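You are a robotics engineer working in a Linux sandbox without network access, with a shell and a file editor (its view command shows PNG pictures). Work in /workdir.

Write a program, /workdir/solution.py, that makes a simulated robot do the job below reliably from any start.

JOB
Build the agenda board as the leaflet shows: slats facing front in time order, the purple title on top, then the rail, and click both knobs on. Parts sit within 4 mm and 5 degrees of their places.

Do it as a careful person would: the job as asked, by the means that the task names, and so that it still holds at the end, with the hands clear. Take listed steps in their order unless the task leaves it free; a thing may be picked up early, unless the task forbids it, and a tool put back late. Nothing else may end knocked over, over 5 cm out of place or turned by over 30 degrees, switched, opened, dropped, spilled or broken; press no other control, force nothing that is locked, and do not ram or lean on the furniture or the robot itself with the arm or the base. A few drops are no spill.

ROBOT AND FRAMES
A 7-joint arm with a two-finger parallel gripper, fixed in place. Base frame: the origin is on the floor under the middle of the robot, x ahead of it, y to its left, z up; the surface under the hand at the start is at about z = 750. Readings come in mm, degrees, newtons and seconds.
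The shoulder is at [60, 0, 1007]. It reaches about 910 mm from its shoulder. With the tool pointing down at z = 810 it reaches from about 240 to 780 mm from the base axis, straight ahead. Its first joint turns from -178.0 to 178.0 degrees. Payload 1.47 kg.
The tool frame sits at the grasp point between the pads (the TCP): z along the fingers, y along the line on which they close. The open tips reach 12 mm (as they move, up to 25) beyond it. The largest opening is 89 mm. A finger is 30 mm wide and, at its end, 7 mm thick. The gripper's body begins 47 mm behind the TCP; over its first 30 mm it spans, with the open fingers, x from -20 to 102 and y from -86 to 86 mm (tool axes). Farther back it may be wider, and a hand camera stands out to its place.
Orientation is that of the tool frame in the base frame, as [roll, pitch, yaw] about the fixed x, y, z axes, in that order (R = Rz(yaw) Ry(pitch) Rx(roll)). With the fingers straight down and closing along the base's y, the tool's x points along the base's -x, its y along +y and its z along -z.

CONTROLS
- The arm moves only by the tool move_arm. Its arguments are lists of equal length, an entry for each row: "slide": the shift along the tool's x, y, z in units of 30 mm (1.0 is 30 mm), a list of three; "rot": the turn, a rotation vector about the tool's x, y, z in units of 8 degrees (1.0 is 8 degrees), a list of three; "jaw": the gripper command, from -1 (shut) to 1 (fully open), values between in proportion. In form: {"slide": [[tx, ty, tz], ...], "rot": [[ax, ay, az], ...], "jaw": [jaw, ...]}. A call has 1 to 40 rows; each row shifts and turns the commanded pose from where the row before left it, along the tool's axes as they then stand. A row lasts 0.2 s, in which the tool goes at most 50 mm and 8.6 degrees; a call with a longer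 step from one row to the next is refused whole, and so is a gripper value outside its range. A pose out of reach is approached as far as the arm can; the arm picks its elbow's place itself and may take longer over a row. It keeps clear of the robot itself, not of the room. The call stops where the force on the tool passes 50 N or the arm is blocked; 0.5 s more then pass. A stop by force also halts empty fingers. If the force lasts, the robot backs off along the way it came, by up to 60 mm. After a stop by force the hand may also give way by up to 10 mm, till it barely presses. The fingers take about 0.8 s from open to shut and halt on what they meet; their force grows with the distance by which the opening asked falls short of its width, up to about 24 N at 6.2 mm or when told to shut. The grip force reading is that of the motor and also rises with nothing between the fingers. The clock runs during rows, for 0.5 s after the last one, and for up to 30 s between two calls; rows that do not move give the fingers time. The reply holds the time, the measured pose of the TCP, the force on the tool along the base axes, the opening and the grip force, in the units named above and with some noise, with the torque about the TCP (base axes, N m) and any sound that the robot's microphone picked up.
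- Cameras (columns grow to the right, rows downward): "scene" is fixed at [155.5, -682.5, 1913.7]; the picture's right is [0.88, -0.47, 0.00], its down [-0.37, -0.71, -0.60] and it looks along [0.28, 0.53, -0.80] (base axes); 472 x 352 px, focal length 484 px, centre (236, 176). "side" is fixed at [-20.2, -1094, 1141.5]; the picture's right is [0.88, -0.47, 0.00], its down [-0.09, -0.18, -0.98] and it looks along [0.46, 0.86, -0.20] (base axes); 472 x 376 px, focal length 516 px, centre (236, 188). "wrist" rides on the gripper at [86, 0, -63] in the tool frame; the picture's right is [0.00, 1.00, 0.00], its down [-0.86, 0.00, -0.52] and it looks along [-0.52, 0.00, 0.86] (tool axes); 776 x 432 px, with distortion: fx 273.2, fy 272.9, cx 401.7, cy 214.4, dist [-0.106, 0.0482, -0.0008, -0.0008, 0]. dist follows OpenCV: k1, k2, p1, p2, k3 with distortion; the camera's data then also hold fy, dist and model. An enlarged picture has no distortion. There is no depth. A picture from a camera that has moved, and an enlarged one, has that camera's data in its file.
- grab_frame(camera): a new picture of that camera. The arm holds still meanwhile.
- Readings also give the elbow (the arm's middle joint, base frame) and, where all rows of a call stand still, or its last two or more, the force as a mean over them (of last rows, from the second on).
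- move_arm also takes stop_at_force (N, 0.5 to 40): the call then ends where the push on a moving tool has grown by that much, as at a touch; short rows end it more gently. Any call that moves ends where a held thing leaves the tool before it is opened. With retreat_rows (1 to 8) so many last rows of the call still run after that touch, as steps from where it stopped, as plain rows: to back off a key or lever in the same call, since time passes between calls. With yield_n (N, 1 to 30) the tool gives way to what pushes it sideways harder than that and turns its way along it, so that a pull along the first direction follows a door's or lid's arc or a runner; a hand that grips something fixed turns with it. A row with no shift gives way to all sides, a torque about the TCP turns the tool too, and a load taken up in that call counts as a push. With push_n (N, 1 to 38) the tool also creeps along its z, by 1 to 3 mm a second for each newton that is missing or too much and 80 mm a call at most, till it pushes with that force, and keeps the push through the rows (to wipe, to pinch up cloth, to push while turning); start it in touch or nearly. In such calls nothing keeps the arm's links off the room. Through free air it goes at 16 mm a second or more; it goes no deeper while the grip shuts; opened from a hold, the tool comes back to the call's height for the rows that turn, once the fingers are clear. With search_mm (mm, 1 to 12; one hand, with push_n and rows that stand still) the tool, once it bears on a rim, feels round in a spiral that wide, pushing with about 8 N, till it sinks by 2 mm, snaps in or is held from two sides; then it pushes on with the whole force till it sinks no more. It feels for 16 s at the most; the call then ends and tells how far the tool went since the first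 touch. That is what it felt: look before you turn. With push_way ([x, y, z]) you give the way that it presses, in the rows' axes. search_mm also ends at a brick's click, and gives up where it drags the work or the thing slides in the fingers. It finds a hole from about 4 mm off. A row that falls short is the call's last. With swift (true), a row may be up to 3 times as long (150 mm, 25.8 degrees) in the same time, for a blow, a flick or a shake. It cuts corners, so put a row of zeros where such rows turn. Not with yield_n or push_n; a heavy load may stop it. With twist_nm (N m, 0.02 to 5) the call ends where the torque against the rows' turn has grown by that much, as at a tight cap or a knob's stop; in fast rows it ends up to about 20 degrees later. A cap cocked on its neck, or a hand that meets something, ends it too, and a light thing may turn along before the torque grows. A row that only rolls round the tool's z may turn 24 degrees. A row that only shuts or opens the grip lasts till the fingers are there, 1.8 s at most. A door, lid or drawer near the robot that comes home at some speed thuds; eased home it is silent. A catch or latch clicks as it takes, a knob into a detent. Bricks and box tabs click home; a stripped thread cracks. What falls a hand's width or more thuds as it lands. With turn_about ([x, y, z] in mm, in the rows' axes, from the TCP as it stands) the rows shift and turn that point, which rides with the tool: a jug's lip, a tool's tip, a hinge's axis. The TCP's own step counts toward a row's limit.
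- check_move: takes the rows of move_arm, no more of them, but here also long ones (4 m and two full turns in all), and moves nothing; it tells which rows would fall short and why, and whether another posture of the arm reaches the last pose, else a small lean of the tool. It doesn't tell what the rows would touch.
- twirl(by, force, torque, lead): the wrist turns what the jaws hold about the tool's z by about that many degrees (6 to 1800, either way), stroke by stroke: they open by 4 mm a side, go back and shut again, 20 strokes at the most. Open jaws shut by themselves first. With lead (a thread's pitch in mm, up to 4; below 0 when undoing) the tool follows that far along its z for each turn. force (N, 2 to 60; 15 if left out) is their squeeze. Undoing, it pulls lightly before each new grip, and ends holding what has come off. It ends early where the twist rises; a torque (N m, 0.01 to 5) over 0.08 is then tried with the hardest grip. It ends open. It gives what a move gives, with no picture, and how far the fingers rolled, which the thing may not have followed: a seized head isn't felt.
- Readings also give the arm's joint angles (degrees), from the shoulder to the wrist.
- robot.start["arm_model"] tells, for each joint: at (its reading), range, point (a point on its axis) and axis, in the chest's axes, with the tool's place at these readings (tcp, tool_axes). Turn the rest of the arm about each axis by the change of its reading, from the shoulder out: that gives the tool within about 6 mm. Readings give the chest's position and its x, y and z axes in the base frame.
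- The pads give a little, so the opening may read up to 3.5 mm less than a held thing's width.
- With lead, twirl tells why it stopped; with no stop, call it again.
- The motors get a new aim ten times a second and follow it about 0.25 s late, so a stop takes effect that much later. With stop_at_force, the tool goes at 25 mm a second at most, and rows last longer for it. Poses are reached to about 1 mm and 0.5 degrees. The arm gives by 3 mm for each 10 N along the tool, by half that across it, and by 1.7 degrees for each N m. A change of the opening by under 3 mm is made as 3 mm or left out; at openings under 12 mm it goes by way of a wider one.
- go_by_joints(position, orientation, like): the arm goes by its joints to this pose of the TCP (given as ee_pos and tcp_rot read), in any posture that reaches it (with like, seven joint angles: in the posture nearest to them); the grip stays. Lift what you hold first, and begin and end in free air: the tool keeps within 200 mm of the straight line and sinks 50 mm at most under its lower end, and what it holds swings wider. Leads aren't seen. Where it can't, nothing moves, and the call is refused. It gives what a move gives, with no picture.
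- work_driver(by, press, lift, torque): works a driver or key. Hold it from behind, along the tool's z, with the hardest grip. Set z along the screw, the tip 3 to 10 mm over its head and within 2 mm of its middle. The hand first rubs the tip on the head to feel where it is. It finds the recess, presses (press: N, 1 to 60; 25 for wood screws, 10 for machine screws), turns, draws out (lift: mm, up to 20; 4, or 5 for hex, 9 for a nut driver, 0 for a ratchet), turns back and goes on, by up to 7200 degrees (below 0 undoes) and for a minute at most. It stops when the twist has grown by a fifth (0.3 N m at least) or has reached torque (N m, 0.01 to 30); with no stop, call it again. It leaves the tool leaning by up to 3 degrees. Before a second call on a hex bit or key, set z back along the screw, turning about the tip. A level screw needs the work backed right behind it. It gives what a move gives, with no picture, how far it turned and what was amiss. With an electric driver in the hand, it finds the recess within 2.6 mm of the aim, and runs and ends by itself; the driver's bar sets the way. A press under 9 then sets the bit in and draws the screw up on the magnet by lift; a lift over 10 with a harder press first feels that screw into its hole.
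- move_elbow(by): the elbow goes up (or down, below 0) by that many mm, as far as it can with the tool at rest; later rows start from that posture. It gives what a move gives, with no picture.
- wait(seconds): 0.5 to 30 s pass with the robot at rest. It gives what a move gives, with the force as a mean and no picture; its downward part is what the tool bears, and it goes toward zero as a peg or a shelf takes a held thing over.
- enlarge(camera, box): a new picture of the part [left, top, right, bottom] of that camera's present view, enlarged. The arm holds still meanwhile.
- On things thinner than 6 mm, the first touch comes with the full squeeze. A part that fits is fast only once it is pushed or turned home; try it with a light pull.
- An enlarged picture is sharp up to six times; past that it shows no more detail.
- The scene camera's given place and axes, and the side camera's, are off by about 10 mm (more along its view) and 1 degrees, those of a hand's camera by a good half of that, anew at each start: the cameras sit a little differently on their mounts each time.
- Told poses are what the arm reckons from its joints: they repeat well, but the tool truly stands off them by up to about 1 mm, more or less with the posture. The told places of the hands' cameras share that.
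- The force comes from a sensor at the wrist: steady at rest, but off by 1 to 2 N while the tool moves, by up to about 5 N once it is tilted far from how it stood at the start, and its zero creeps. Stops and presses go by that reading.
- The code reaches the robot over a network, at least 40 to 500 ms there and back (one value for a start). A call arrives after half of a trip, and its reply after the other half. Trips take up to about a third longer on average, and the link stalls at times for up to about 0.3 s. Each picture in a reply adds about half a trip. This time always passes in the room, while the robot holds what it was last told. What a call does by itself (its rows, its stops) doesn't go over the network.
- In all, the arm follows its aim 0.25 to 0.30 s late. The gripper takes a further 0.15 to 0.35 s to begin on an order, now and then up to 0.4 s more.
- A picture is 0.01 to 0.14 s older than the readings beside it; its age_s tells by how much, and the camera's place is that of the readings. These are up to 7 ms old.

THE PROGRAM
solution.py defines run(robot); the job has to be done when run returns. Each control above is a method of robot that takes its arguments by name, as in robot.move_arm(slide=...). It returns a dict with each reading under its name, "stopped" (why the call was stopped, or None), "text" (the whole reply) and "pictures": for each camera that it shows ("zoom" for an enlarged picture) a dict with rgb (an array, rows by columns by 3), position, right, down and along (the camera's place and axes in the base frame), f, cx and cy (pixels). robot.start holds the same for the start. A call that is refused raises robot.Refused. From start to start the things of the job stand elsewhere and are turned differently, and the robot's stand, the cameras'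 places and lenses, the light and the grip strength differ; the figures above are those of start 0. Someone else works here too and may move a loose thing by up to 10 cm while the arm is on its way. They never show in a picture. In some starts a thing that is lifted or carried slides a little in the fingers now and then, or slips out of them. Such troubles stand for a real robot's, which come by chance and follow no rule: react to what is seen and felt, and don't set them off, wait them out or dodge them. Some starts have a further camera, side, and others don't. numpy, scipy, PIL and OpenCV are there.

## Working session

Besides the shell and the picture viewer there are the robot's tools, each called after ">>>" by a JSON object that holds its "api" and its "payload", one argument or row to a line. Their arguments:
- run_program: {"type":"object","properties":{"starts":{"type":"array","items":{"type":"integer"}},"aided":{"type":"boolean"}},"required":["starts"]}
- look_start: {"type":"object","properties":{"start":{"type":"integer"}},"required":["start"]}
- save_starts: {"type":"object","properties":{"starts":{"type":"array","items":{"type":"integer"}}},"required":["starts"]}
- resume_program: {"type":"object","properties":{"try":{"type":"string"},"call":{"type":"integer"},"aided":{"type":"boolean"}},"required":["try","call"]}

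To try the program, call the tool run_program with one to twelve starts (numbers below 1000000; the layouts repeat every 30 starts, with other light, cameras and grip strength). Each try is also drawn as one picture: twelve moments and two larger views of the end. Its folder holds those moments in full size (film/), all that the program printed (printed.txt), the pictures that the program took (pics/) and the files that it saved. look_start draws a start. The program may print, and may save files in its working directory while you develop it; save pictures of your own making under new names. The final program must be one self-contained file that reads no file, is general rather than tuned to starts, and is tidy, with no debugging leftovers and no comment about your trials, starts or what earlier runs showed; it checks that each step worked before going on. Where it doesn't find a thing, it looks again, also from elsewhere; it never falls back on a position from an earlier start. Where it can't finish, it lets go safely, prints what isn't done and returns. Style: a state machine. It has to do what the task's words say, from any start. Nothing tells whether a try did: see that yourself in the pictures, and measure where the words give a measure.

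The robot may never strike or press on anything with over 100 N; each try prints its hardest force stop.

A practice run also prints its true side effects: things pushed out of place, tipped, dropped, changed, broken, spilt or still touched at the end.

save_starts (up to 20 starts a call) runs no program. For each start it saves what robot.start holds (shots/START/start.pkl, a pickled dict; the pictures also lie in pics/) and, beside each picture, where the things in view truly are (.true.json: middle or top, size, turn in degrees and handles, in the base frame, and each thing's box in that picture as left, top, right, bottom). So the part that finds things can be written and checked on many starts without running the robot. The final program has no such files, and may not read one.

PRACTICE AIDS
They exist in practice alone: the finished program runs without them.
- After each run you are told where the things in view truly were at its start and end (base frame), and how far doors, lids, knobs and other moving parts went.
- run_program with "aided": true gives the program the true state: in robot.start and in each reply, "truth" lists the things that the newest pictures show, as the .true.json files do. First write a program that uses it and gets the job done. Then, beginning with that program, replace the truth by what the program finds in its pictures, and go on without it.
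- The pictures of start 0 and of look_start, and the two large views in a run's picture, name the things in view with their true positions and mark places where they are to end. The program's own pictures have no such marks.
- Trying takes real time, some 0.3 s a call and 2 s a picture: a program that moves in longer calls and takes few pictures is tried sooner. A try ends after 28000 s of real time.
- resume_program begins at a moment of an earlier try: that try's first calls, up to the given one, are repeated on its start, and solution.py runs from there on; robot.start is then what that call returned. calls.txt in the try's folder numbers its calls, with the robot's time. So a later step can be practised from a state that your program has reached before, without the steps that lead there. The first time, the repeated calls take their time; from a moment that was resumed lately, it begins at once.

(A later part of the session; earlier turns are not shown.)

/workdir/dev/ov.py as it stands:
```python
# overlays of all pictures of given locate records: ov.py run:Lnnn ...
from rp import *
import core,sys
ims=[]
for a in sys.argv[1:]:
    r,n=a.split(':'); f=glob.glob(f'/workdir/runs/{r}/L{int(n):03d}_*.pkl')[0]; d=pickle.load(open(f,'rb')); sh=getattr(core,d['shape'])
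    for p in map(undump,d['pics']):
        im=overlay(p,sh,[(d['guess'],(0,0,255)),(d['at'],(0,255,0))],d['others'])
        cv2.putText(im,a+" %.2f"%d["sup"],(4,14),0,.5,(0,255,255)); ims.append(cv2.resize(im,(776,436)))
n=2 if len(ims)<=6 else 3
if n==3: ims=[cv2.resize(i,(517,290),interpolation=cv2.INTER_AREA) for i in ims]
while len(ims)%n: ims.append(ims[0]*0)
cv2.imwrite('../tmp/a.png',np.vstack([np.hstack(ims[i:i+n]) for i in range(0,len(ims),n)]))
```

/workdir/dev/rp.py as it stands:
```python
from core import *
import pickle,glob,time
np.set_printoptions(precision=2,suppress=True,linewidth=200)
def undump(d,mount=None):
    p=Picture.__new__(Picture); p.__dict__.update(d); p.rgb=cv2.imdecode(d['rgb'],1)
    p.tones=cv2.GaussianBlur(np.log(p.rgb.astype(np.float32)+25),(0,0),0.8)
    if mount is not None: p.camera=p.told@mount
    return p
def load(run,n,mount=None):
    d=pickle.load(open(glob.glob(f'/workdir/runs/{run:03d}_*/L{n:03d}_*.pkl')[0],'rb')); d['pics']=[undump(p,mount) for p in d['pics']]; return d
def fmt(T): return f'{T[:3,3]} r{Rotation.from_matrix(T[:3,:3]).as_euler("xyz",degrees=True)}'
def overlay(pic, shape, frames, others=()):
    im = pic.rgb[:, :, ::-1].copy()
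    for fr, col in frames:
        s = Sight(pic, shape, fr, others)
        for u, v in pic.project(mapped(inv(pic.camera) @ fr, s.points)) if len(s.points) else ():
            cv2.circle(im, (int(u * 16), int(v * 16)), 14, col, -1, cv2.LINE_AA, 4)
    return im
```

```bash
cd /workdir && for s in 14 2 9 17; do echo "--- $s"; grep -B4 'fingers missed' runs/031_start$s/log.txt | grep -E '#|L[0-9]' | cut -c1-190; done
```

```text
--- 14
   #124 248.4 move8 4 [484.9, 486.2, 797.1] [179.9, -14.8, -87.5] F[1.2, 0.2, 1.9] w30.8 j[50, 57, 4, 57, -13, 78, 144] e[233, 214, 1122]  
   #125 249.7 move6 3 [485.2, 486.1, 797.0] [179.8, -14.8, -87.5] F[0.6, 0.2, 1.3] w30.8 j[50, 57, 4, 57, -13, 78, 144] e[233, 214, 1121]  stopped in row 3: the force on the tool changed by 
   #126 250.6 move1  [484.4, 486.6, 798.2] [179.9, -14.8, -87.5] F[0.5, 0.6, -0.1] w30.8 j[50, 57, 4, 57, -13, 78, 144] e[232, 214, 1122]  
   #127 252.0 move1  [484.6, 486.6, 798.5] [179.9, -14.8, -87.5] F[0.7, 0.4, 0.2] w0.0 j[50, 57, 4, 57, -13, 78, 144] e[232, 214, 1122]  
   #283 610.8 move14 4 [414.3, 576.0, 794.7] [149.5, -0.2, 94.1] F[0.9, 2.1, 0.0] w35.9 j[51, 46, 18, 87, -58, 47, 9] e[201, 199, 1177]  
   #284 612.6 move6 3 [414.2, 576.3, 791.1] [149.4, -0.2, 94.1] F[0.7, 1.6, 1.0] w35.9 j[51, 46, 18, 87, -58, 46, 9] e[202, 201, 1175]  stopped in row 6: the force on the tool changed by as 
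   #285 613.5 move1  [414.1, 575.7, 792.2] [149.5, -0.2, 94.1] F[1.1, 1.8, 0.0] w35.9 j[51, 46, 18, 87, -58, 46, 9] e[202, 200, 1176]  
   #286 615.0 move1  [414.1, 575.7, 792.3] [149.5, -0.2, 94.5] F[0.7, 2.3, 0.4] w0.0 j[51, 46, 18, 88, -58, 46, 9] e[202, 199, 1177]  
   #299 648.4 move12 4 [421.2, 602.2, 796.6] [154.5, -13.8, 99.3] F[0.2, 0.8, 2.8] w35.9 j[46, 45, 17, 91, -53, 27, 4] e[217, 187, 1178]  
   #300 649.7 move6 3 [421.6, 602.6, 796.9] [154.6, -13.7, 99.3] F[0.3, 1.7, 0.9] w35.6 j[46, 45, 17, 90, -52, 27, 3] e[217, 187, 1178]  stopped in row 3: the force on the tool changed by as
   #301 650.7 move1  [421.1, 601.0, 797.5] [154.8, -13.6, 99.3] F[0.6, 1.8, -0.4] w35.6 j[46, 45, 17, 91, -52, 27, 3] e[217, 185, 1179]  
   #302 653.0 move1  [421.1, 601.2, 796.6] [154.8, -13.7, 99.3] F[0.3, 1.9, -0.6] w0.0 j[46, 45, 17, 91, -52, 27, 3] e[217, 186, 1179]  
--- 2
   #108 213.8 move8 4 [449.7, 516.9, 796.6] [172.2, -15.0, 68.7] F[-0.1, 0.2, -0.3] w36.5 j[44, 37, 10, 100, -20, 28, 0] e[209, 159, 1210]  
   #109 215.7 move6 3 [449.8, 516.9, 788.3] [172.2, -15.1, 68.7] F[-0.4, 0.2, 0.2] w36.5 j[44, 38, 10, 100, -20, 27, 1] e[211, 161, 1206]  
   #110 221.6 move1  [449.6, 516.9, 788.8] [172.3, -15.1, 68.7] F[-0.9, 0.7, 1.9] w29.3 j[44, 38, 10, 100, -20, 27, 1] e[211, 161, 1207]  
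   #122 251.4 move8 4 [422.6, 451.8, 795.5] [170.4, -14.7, 69.4] F[0.0, 0.0, 0.2] w36.1 j[42, 27, 10, 118, -25, 20, 4] e[187, 125, 1245]  
   #123 253.3 move6 3 [422.7, 452.5, 788.7] [170.4, -14.7, 69.4] F[0.2, 0.2, 0.4] w36.1 j[42, 28, 9, 118, -26, 19, 4] e[190, 128, 1242]  
   #124 259.1 move1  [422.7, 452.7, 789.3] [170.5, -14.7, 69.3] F[-0.8, 0.4, 1.9] w28.9 j[42, 28, 9, 118, -26, 20, 4] e[189, 128, 1242]  
   #150 337.7 move8 4 [398.7, 377.3, 789.1] [-179.2, -23.2, 67.0] F[-0.3, -0.2, -0.4] w36.1 j[19, 19, 28, 139, 12, 3, -35] e[184, 69, 1269]  
   #151 339.7 move6 3 [398.5, 377.2, 781.2] [-179.2, -23.2, 67.1] F[-0.3, 0.2, 0.0] w36.1 j[20, 20, 27, 138, 11, 2, -35] e[190, 72, 1265]  
   #152 345.5 move1  [398.2, 377.2, 782.0] [-179.2, -23.2, 67.2] F[-2.6, 0.4, 2.5] w28.5 j[19, 20, 28, 139, 12, 2, -35] e[190, 71, 1265]  
   #166 378.5 move8 4 [419.2, 416.9, 797.3] [-178.7, -38.2, 64.2] F[-0.6, 0.5, -0.2] w36.5 j[0, 36, 55, 135, 42, -19, -69] e[256, 44, 1227]  
   #167 380.6 move6 3 [418.4, 416.5, 790.2] [-178.6, -38.1, 64.2] F[-1.7, -0.2, 0.4] w36.9 j[0, 38, 55, 135, 41, -20, -69] e[263, 44, 1221]  
   #168 386.4 move1  [418.0, 416.8, 790.7] [-178.5, -38.2, 64.3] F[-2.5, 1.0, 1.2] w28.9 j[0, 38, 55, 135, 40, -20, -69] e[263, 43, 1220]  
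--- 9
   #106 196.5 move8 4 [536.8, 369.4, 795.6] [176.8, -15.1, 102.3] F[0.9, -0.6, 0.9] w35.6 j[15, 35, 22, 105, 1, 34, -70] e[255, 72, 1220]  
   #107 198.4 move6 3 [536.4, 370.4, 787.3] [176.8, -15.1, 102.3] F[0.7, -0.8, 0.7] w35.6 j[15, 36, 22, 105, 1, 33, -70] e[258, 74, 1216]  
   #108 204.1 move1  [536.1, 370.4, 787.5] [176.9, -15.0, 102.3] F[-1.0, -0.7, 0.9] w28.9 j[15, 36, 22, 105, 1, 33, -70] e[258, 74, 1216]  
   #121 236.4 move8 4 [552.1, 300.6, 796.7] [175.6, -29.8, 104.0] F[1.4, -1.2, 0.9] w35.6 j[48, 33, -28, 109, 63, 50, -124] e[212, 132, 1226]  
   #122 238.3 move6 3 [552.4, 300.8, 788.9] [175.6, -29.8, 104.0] F[1.5, -1.0, 0.8] w35.6 j[48, 34, -27, 108, 64, 49, -124] e[215, 134, 1223]  
   #123 244.0 move1  [552.1, 300.8, 789.3] [175.7, -29.8, 104.0] F[-0.3, -0.9, 2.0] w28.9 j[48, 34, -27, 108, 64, 50, -124] e[215, 134, 1223]  
   #305 645.9 move8 4 [473.2, 358.7, 795.3] [177.0, -14.9, 103.1] F[0.7, -0.4, 1.0] w35.6 j[43, 24, -5, 118, 28, 31, -87] e[186, 112, 1253]  
   #306 647.7 move6 3 [472.7, 358.8, 787.3] [177.0, -14.9, 103.1] F[1.0, -0.6, 1.1] w35.6 j[43, 25, -5, 118, 28, 30, -88] e[189, 114, 1250]  
   #307 653.4 move1  [472.3, 358.7, 787.4] [177.1, -14.9, 103.0] F[-0.8, -1.1, 1.2] w28.9 j[43, 25, -5, 118, 28, 30, -88] e[189, 114, 1250]  
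   #319 686.5 move8 4 [472.7, 361.2, 802.7] [-173.8, -15.1, -79.2] F[-0.1, 0.9, 1.0] w35.6 j[39, 30, 9, 105, -26, 52, 142] e[204, 126, 1235]  
   #320 688.4 move6 3 [473.2, 360.6, 794.6] [-173.8, -15.1, -79.2] F[-0.2, 1.2, 1.0] w35.6 j[39, 31, 9, 105, -26, 51, 143] e[207, 128, 1232]  
   #321 690.8 move1  [473.3, 360.8, 795.0] [-173.6, -15.4, -79.4] F[1.5, 0.6, 3.2] w4.7 j[39, 31, 8, 105, -27, 52, 143] e[207, 129, 1232]  
--- 17
   #121 265.0 move8 4 [540.1, 434.1, 797.9] [179.1, -14.8, -55.1] F[0.3, 0.6, -0.3] w36.1 j[33, 51, 21, 72, -33, 67, 118] e[266, 158, 1153]  
   #122 266.4 move6 3 [540.2, 434.3, 796.1] [179.1, -14.8, -55.1] F[0.5, 0.5, 0.0] w36.1 j[33, 51, 21, 72, -33, 67, 118] e[266, 158, 1152]  stopped in row 3: the force on the tool changed by
   #123 267.4 move1  [540.2, 434.1, 797.2] [179.1, -14.8, -55.1] F[0.3, 0.6, -0.3] w36.1 j[33, 51, 21, 72, -33, 67, 118] e[266, 158, 1153]  
   #124 268.9 move1  [540.0, 434.1, 797.4] [179.1, -14.8, -55.1] F[0.2, 1.1, 0.1] w0.0 j[33, 51, 21, 72, -33, 67, 118] e[266, 158, 1153]  stopped in row 1: the held thing left the tool; the 
```

```bash
cd /workdir && for s in 14 2 17 5 9; do echo "--- $s"; awk '/^== DRAG/{f=1;print;next} /^==/{f=0} f' runs/031_start$s/log.txt | grep -E '==|move' | grep -v 'move1 ' | cut -c1-150; done; cd dev; python ov.py 031_start14:82 031_start14:108 031_start14:222 031_start14:272 031_start17:36 031_start17:56
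```

```text
--- 14
== DRAG blue call 135 real 299
   #138 291.7 move7  [486.1, 534.3, 830.5] [179.9, -25.1, 94.4] F[0.1, 0.7, -0.3] w0.0 j[19, 46, 36, 91, -10, 33, -45] e[277, 107, 1181]  
   #139 295.0 move17 3 [485.9, 535.8, 798.6] [179.9, -25.1, 94.4] F[0.2, 0.4, -0.2] w0.0 j[20, 49, 34, 91, -11, 30, -45] e[284, 114, 1166]  stopped in
   #140 301.1 move27  [452.9, 589.3, 796.5] [179.6, -25.1, 94.3] F[1.8, -2.1, 4.1] w0.0 j[29, 52, 32, 85, -12, 30, -39] e[273, 149, 1153]  
   #141 302.2 move2  [449.6, 589.2, 824.7] [179.7, -25.1, 94.8] F[0.2, 0.7, -0.7] w0.0 j[28, 49, 33, 85, -11, 33, -39] e[267, 143, 1166]  
== DRAG green call 312 real 689
   #315 691.5 move7  [451.9, 541.4, 832.6] [179.8, -5.0, 32.6] F[0.4, 0.0, -0.8] w0.0 j[40, 46, 21, 77, -21, 56, 33] e[234, 171, 1177]  
   #316 694.4 move17 3 [451.3, 540.5, 804.1] [179.8, -5.0, 32.6] F[0.1, 0.3, 0.4] w0.0 j[40, 48, 20, 78, -22, 53, 34] e[239, 175, 1168]  stopped in ro
   #317 703.1 move40  [458.1, 444.7, 804.7] [179.9, -5.3, 32.6] F[-0.2, 0.6, 4.3] w0.0 j[30, 34, 22, 102, -20, 43, 29] e[228, 119, 1222]  
   #318 705.5 move9  [459.4, 422.2, 803.6] [180.0, -5.2, 32.6] F[-0.6, 1.5, 3.5] w0.0 j[27, 32, 22, 106, -19, 41, 27] e[225, 107, 1231]  
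   #319 707.4 move2  [459.7, 421.2, 828.0] [180.0, -5.0, 32.6] F[0.2, 0.3, -0.2] w0.0 j[27, 29, 23, 105, -18, 44, 26] e[216, 101, 1239]  
--- 2
== DRAG blue call 132 real 303
   #135 296.3 move7  [455.0, 516.5, 831.8] [179.8, -24.9, 67.3] F[-0.2, 0.0, -0.2] w0.0 j[36, 32, 17, 108, -4, 18, -16] e[212, 129, 1228]  
   #136 299.8 move17 3 [454.3, 516.1, 797.4] [179.8, -24.9, 67.3] F[0.0, 0.5, 0.1] w0.0 j[37, 36, 16, 108, -5, 13, -15] e[223, 139, 1214]  stopped in 
   #137 308.6 move40  [418.2, 430.0, 796.9] [-179.9, -25.1, 67.2] F[-0.2, 0.0, 3.4] w0.0 j[24, 25, 24, 129, -2, 5, -21] e[203, 88, 1253]  
   #138 311.4 move10  [409.1, 408.2, 793.6] [-179.9, -25.2, 67.2] F[0.3, 1.0, 3.3] w0.0 j[20, 23, 27, 134, -1, 2, -23] e[199, 76, 1259]  
   #139 313.4 move2  [408.9, 407.5, 828.9] [-179.8, -25.0, 67.2] F[-0.1, 0.0, -0.2] w0.0 j[15, 17, 33, 134, 2, 8, -24] e[178, 61, 1273]  
== DRAG blue call 176 real 425
   #179 423.7 move7  [425.2, 422.0, 842.2] [179.9, -24.8, 65.2] F[-0.3, 0.3, -0.4] w0.0 j[33, 16, 16, 129, 14, 12, -31] e[162, 84, 1274]  
   #180 428.0 move17 3 [426.1, 423.3, 796.6] [179.9, -24.8, 65.2] F[-0.2, 0.0, -0.1] w0.0 j[33, 24, 16, 129, 14, 5, -32] e[189, 101, 1256]  stopped in
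   #181 436.7 move40  [384.0, 332.9, 787.5] [179.9, -24.9, 65.2] F[0.2, 0.3, -0.2] w0.0 j[4, 16, 42, 148, 21, -3, -43] e[174, 43, 1278]  
   #182 439.3 move9  [375.4, 313.2, 782.5] [179.8, -25.1, 65.3] F[-0.3, 1.4, 3.1] w0.0 j[-5, 16, 50, 152, 20, -6, -45] e[176, 29, 1280]  
   #183 440.8 move3  [374.8, 312.5, 840.2] [179.8, -24.9, 65.3] F[-0.2, 0.0, -0.4] w0.0 j[-59, 6, 104, 152, 26, 7, -46] e[112, 12, 1300]  
--- 17
== DRAG blue call 103 real 237
   #106 220.2 move15  [578.6, 410.8, 830.1] [180.0, -4.9, 125.2] F[0.7, 0.6, -0.3] w0.0 j[26, 47, 17, 73, -9, 62, -84] e[278, 121, 1169]  
   #107 223.7 move17 3 [578.2, 411.5, 796.5] [-180.0, -4.9, 125.0] F[0.2, 0.6, 0.3] w0.0 j[26, 50, 17, 74, -9, 58, -83] e[285, 125, 1157]  stopped in 
   #108 230.1 move28  [584.1, 348.5, 796.6] [179.7, -5.0, 125.2] F[1.3, 2.9, 4.3] w0.0 j[19, 43, 18, 86, -9, 53, -88] e[279, 91, 1186]  
   #109 231.2 move2  [584.3, 345.8, 825.8] [179.9, -5.1, 125.2] F[0.3, 0.8, -0.6] w0.0 j[18, 41, 18, 85, -8, 56, -89] e[272, 87, 1197]  
== DRAG blue call 133 real 341
   #136 309.7 move23  [572.2, 379.6, 826.3] [179.9, -5.1, -176.7] F[0.3, 0.2, -0.4] w0.0 j[18, 48, 26, 74, -17, 66, -138] e[288, 100, 1170]  
   #137 313.0 move17 3 [572.4, 379.1, 795.6] [179.9, -5.1, -176.7] F[0.4, 0.5, -0.1] w0.0 j[19, 50, 25, 75, -18, 63, -138] e[294, 103, 1159]  stopped 
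   #138 321.8 move40  [522.0, 458.9, 795.4] [179.9, -4.8, -176.8] F[0.7, -0.8, 4.1] w0.0 j[27, 53, 26, 71, -19, 64, -130] e[282, 141, 1147]  
   #139 324.6 move10  [508.9, 479.1, 793.4] [179.9, -4.9, -176.8] F[0.5, -0.4, 2.1] w0.0 j[30, 54, 26, 69, -19, 65, -128] e[279, 152, 1140]  
   #140 325.8 move2  [507.7, 478.7, 823.7] [179.9, -5.0, -176.7] F[0.5, 0.7, -0.8] w0.0 j[30, 52, 27, 68, -18, 68, -128] e[274, 148, 1151]  
--- 5
== DRAG teal call 189 real 418
   #192 447.1 move7  [716.0, 387.7, 831.4] [179.7, -25.0, 0.3] F[-0.4, 0.3, -0.3] w0.0 j[34, 54, -1, 65, -20, 41, 46] e[284, 149, 1135]  
   #193 450.6 move17 3 [715.9, 387.6, 798.8] [179.7, -24.9, 0.3] F[-0.5, -0.2, 0.4] w0.0 j[34, 57, -1, 65, -21, 38, 47] e[289, 153, 1121]  stopped in 
   #194 459.6 move40  [716.7, 290.1, 798.8] [179.8, -25.1, 0.3] F[-1.5, 0.2, 4.7] w0.0 j[26, 47, -2, 85, -22, 27, 43] e[284, 110, 1170]  
   #195 462.3 move9  [717.1, 267.0, 796.2] [179.8, -25.1, 0.2] F[0.4, 0.2, 2.8] w0.0 j[24, 45, -2, 88, -22, 25, 41] e[283, 100, 1176]  
   #196 464.4 move2  [717.0, 266.6, 827.8] [179.7, -24.9, 0.3] F[-0.2, -0.2, -0.3] w0.0 j[24, 42, -1, 88, -21, 28, 40] e[275, 95, 1190]  
== DRAG green call 299 real 696
   #302 742.4 move15  [545.4, 388.4, 829.3] [179.8, -25.2, -60.2] F[0.0, 0.1, -0.6] w0.0 j[-95, -63, 118, 77, 29, 70, 89] e[131, 267, 1118]  
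   #303 744.2 move0  [545.0, 388.0, 829.8] [180.0, -25.1, -60.2] F[-0.2, 0.3, -0.6] w0.0 j[-118, -45, 159, 79, -10, 65, 110] e[192, 205, 1178]  
   #304 747.8 move17 3 [545.2, 387.5, 798.6] [179.9, -25.1, -60.2] F[0.0, 0.4, -0.2] w0.0 j[-114, -50, 152, 80, -3, 62, 108] e[185, 222, 1161]  stoppe
   #305 756.7 move40  [546.1, 291.3, 798.6] [-179.9, -24.7, -60.0] F[-2.0, 1.5, 3.5] w0.0 j[-111, -39, 145, 102, -4, 49, 102] e[167, 193, 1206]  
   #306 759.4 move9  [547.0, 267.5, 795.7] [-179.9, -24.9, -60.2] F[-0.1, 0.2, 1.8] w0.0 j[-111, -38, 143, 106, -4, 46, 101] e[166, 188, 1213]  
   #307 760.7 move2  [547.1, 267.2, 828.9] [-179.9, -24.9, -60.1] F[-0.4, 0.1, -0.7] w0.0 j[-109, -35, 141, 105, -5, 50, 100] e[157, 178, 1225]  
--- 9
== DRAG blue call 132 real 291
   #135 286.2 move10  [534.6, 372.3, 828.5] [179.9, -44.9, -17.9] F[0.9, 1.8, 2.2] w0.0 j[54, 30, -6, 110, -65, 42, 118] e[176, 150, 1236]  
   #136 289.3 move17 3 [534.1, 372.2, 797.6] [179.9, -44.9, -18.0] F[1.1, 2.0, 2.6] w0.0 j[55, 33, -7, 109, -68, 40, 122] e[184, 163, 1223]  stopped i
   #137 298.0 move40  [554.9, 274.8, 797.6] [179.9, -44.9, -18.0] F[0.9, 1.7, 2.8] w0.0 j[50, 27, -13, 120, -80, 31, 127] e[184, 127, 1246]  
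   #138 300.4 move9  [560.2, 252.4, 793.6] [179.9, -44.9, -18.0] F[1.2, 1.9, 2.0] w0.0 j[48, 26, -15, 122, -84, 29, 129] e[187, 121, 1247]  
   #139 301.5 move2  [559.6, 252.9, 828.5] [-180.0, -44.8, -18.0] F[1.0, 1.8, 2.2] w0.0 j[48, 21, -14, 123, -79, 30, 123] e[172, 104, 1262]  
```

View /workdir/tmp/a.png

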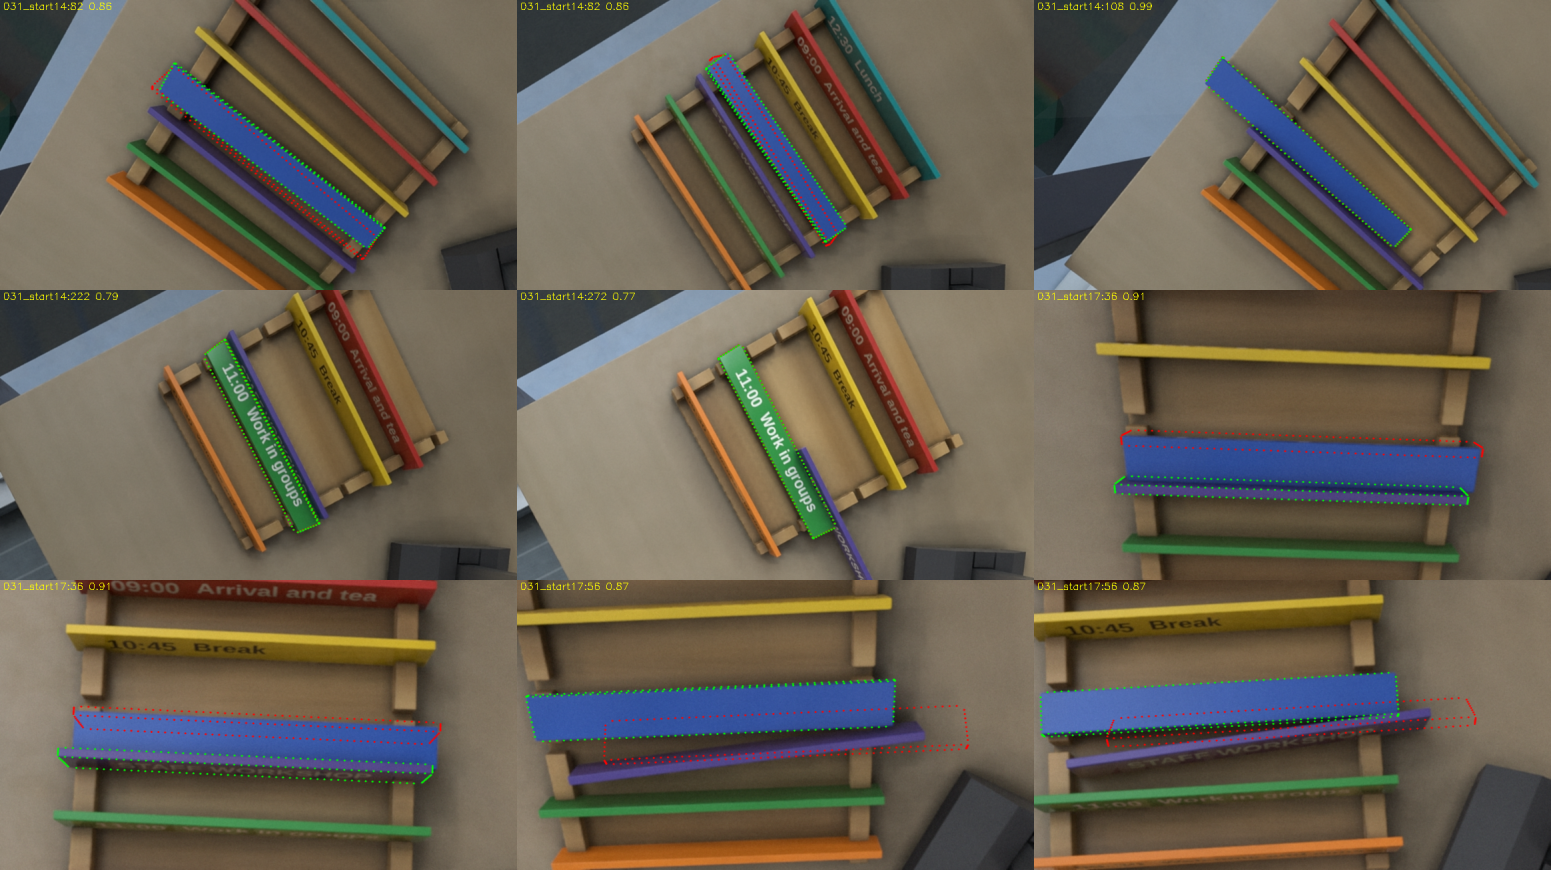

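```bash
cd /workdir && cat dev/slips.py | head -30; for f in runs/0{1,2,3}*/log.txt; do if ! grep -q DROPPED $f; then n=$(grep -E 'TROUBLE.*(slipped|slid|in the hand)' $f | cut -c12- | tr '\n' ';'); [ -n "$n" ] && echo "$(dirname $f | cut -c6-): $n"; fi; done; echo; for f in runs/0{1,2,3}*/log.txt; do grep -q DROPPED $f || dirname $f | sed 's/.*start//'; done | sort -un | wc -l
```

```text
# true in-hand changes: tool-to-part offset along each held period
import sys,glob,re,numpy as np
from scipy.spatial.transform import Rotation as R
for pat in sys.argv[1:]:
  for f in sorted(glob.glob(f'/workdir/runs/{pat}/log.txt'),key=lambda f:int(re.findall(r'start(\d+)',f)[0])):
    known={};st=nm='';ref=None;out=[];picks=0;T=None;w=99;t0=0;ev=[]
    for l in open(f):
        if l.startswith('=='): p=l.split(); st,nm=p[1],p[2]
        m=re.match(r'   #(\d+) ([\d.]+) \w+ +[\d.]* \[(.*?)\] \[(.*?)\] F\[.*?\] w([\d.]+)',l)
        if m:
            T=(np.array(eval(m[3])),R.from_euler('xyz',eval(m[4]),degrees=True)); wn=float(m[5]); n=m[1]; t=float(m[2])
            if st=='PICK' and 'move1 ' in l and 1.5<wn<w-8 and wn<27 and w<50:
                picks+=1; c=[v for v in known.get(nm,[]) ]; c=min(c[-6:],key=lambda v:np.linalg.norm(v-T[0])) if c else None
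                ref=None if c is None else T[1].inv().apply(c-T[0]); t0=t; w0=wn; z0=T[0][2]
            elif 'left the tool' in l: out.append(f'OUT {nm}/{st}#{n} pick{picks} {t-t0:.1f}s h{T[0][2]-z0:.0f}'); ref=None
            elif wn>w+5: ref=None
            w=wn
        m=re.match(r'     truth (.*) \((.*)\) (\S+) (\S+)',l)
        if m:
            k=[x for x in m[1].split() if x in('post','knob','rail','blue','teal','green','yellow','orange','red','purple')]
            if not k: continue
            c=np.array(eval(m[2])); known.setdefault(k[0],[]).append(c)
            if ref is not None and k[0]==nm:
                o=T[1].inv().apply(c-T[0])
                if 4<np.linalg.norm(o-ref)<45: out.append(f'slide {nm}/{st}#{n} pick{picks} {t-t0:.1f}s h{T[0][2]-z0:.0f} {T[1].apply(o-ref).round()} tilt{m[4]} w{w0}>{w}'); ref=o
    print(f.split('/')[-2],picks,' | '.join(out[:5]))
014_start21: GAUGE the knob doesn't show in the hand;
017_start65: INSERT the rail has slid in the fingers;
019_start100: GAUGE the teal slipped out;
019_start65: INSERT the rail has slid in the fingers;INSERT the rail has slid in the fingers;
021_start101: GAUGE the orange slipped out;
021_start113: GAUGE the yellow slipped out;
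027_start100: GAUGE the orange slipped out;
030_start119: INSERT the rail has slid in the fingers;
030_start134: GAUGE the teal slipped out;

81
```

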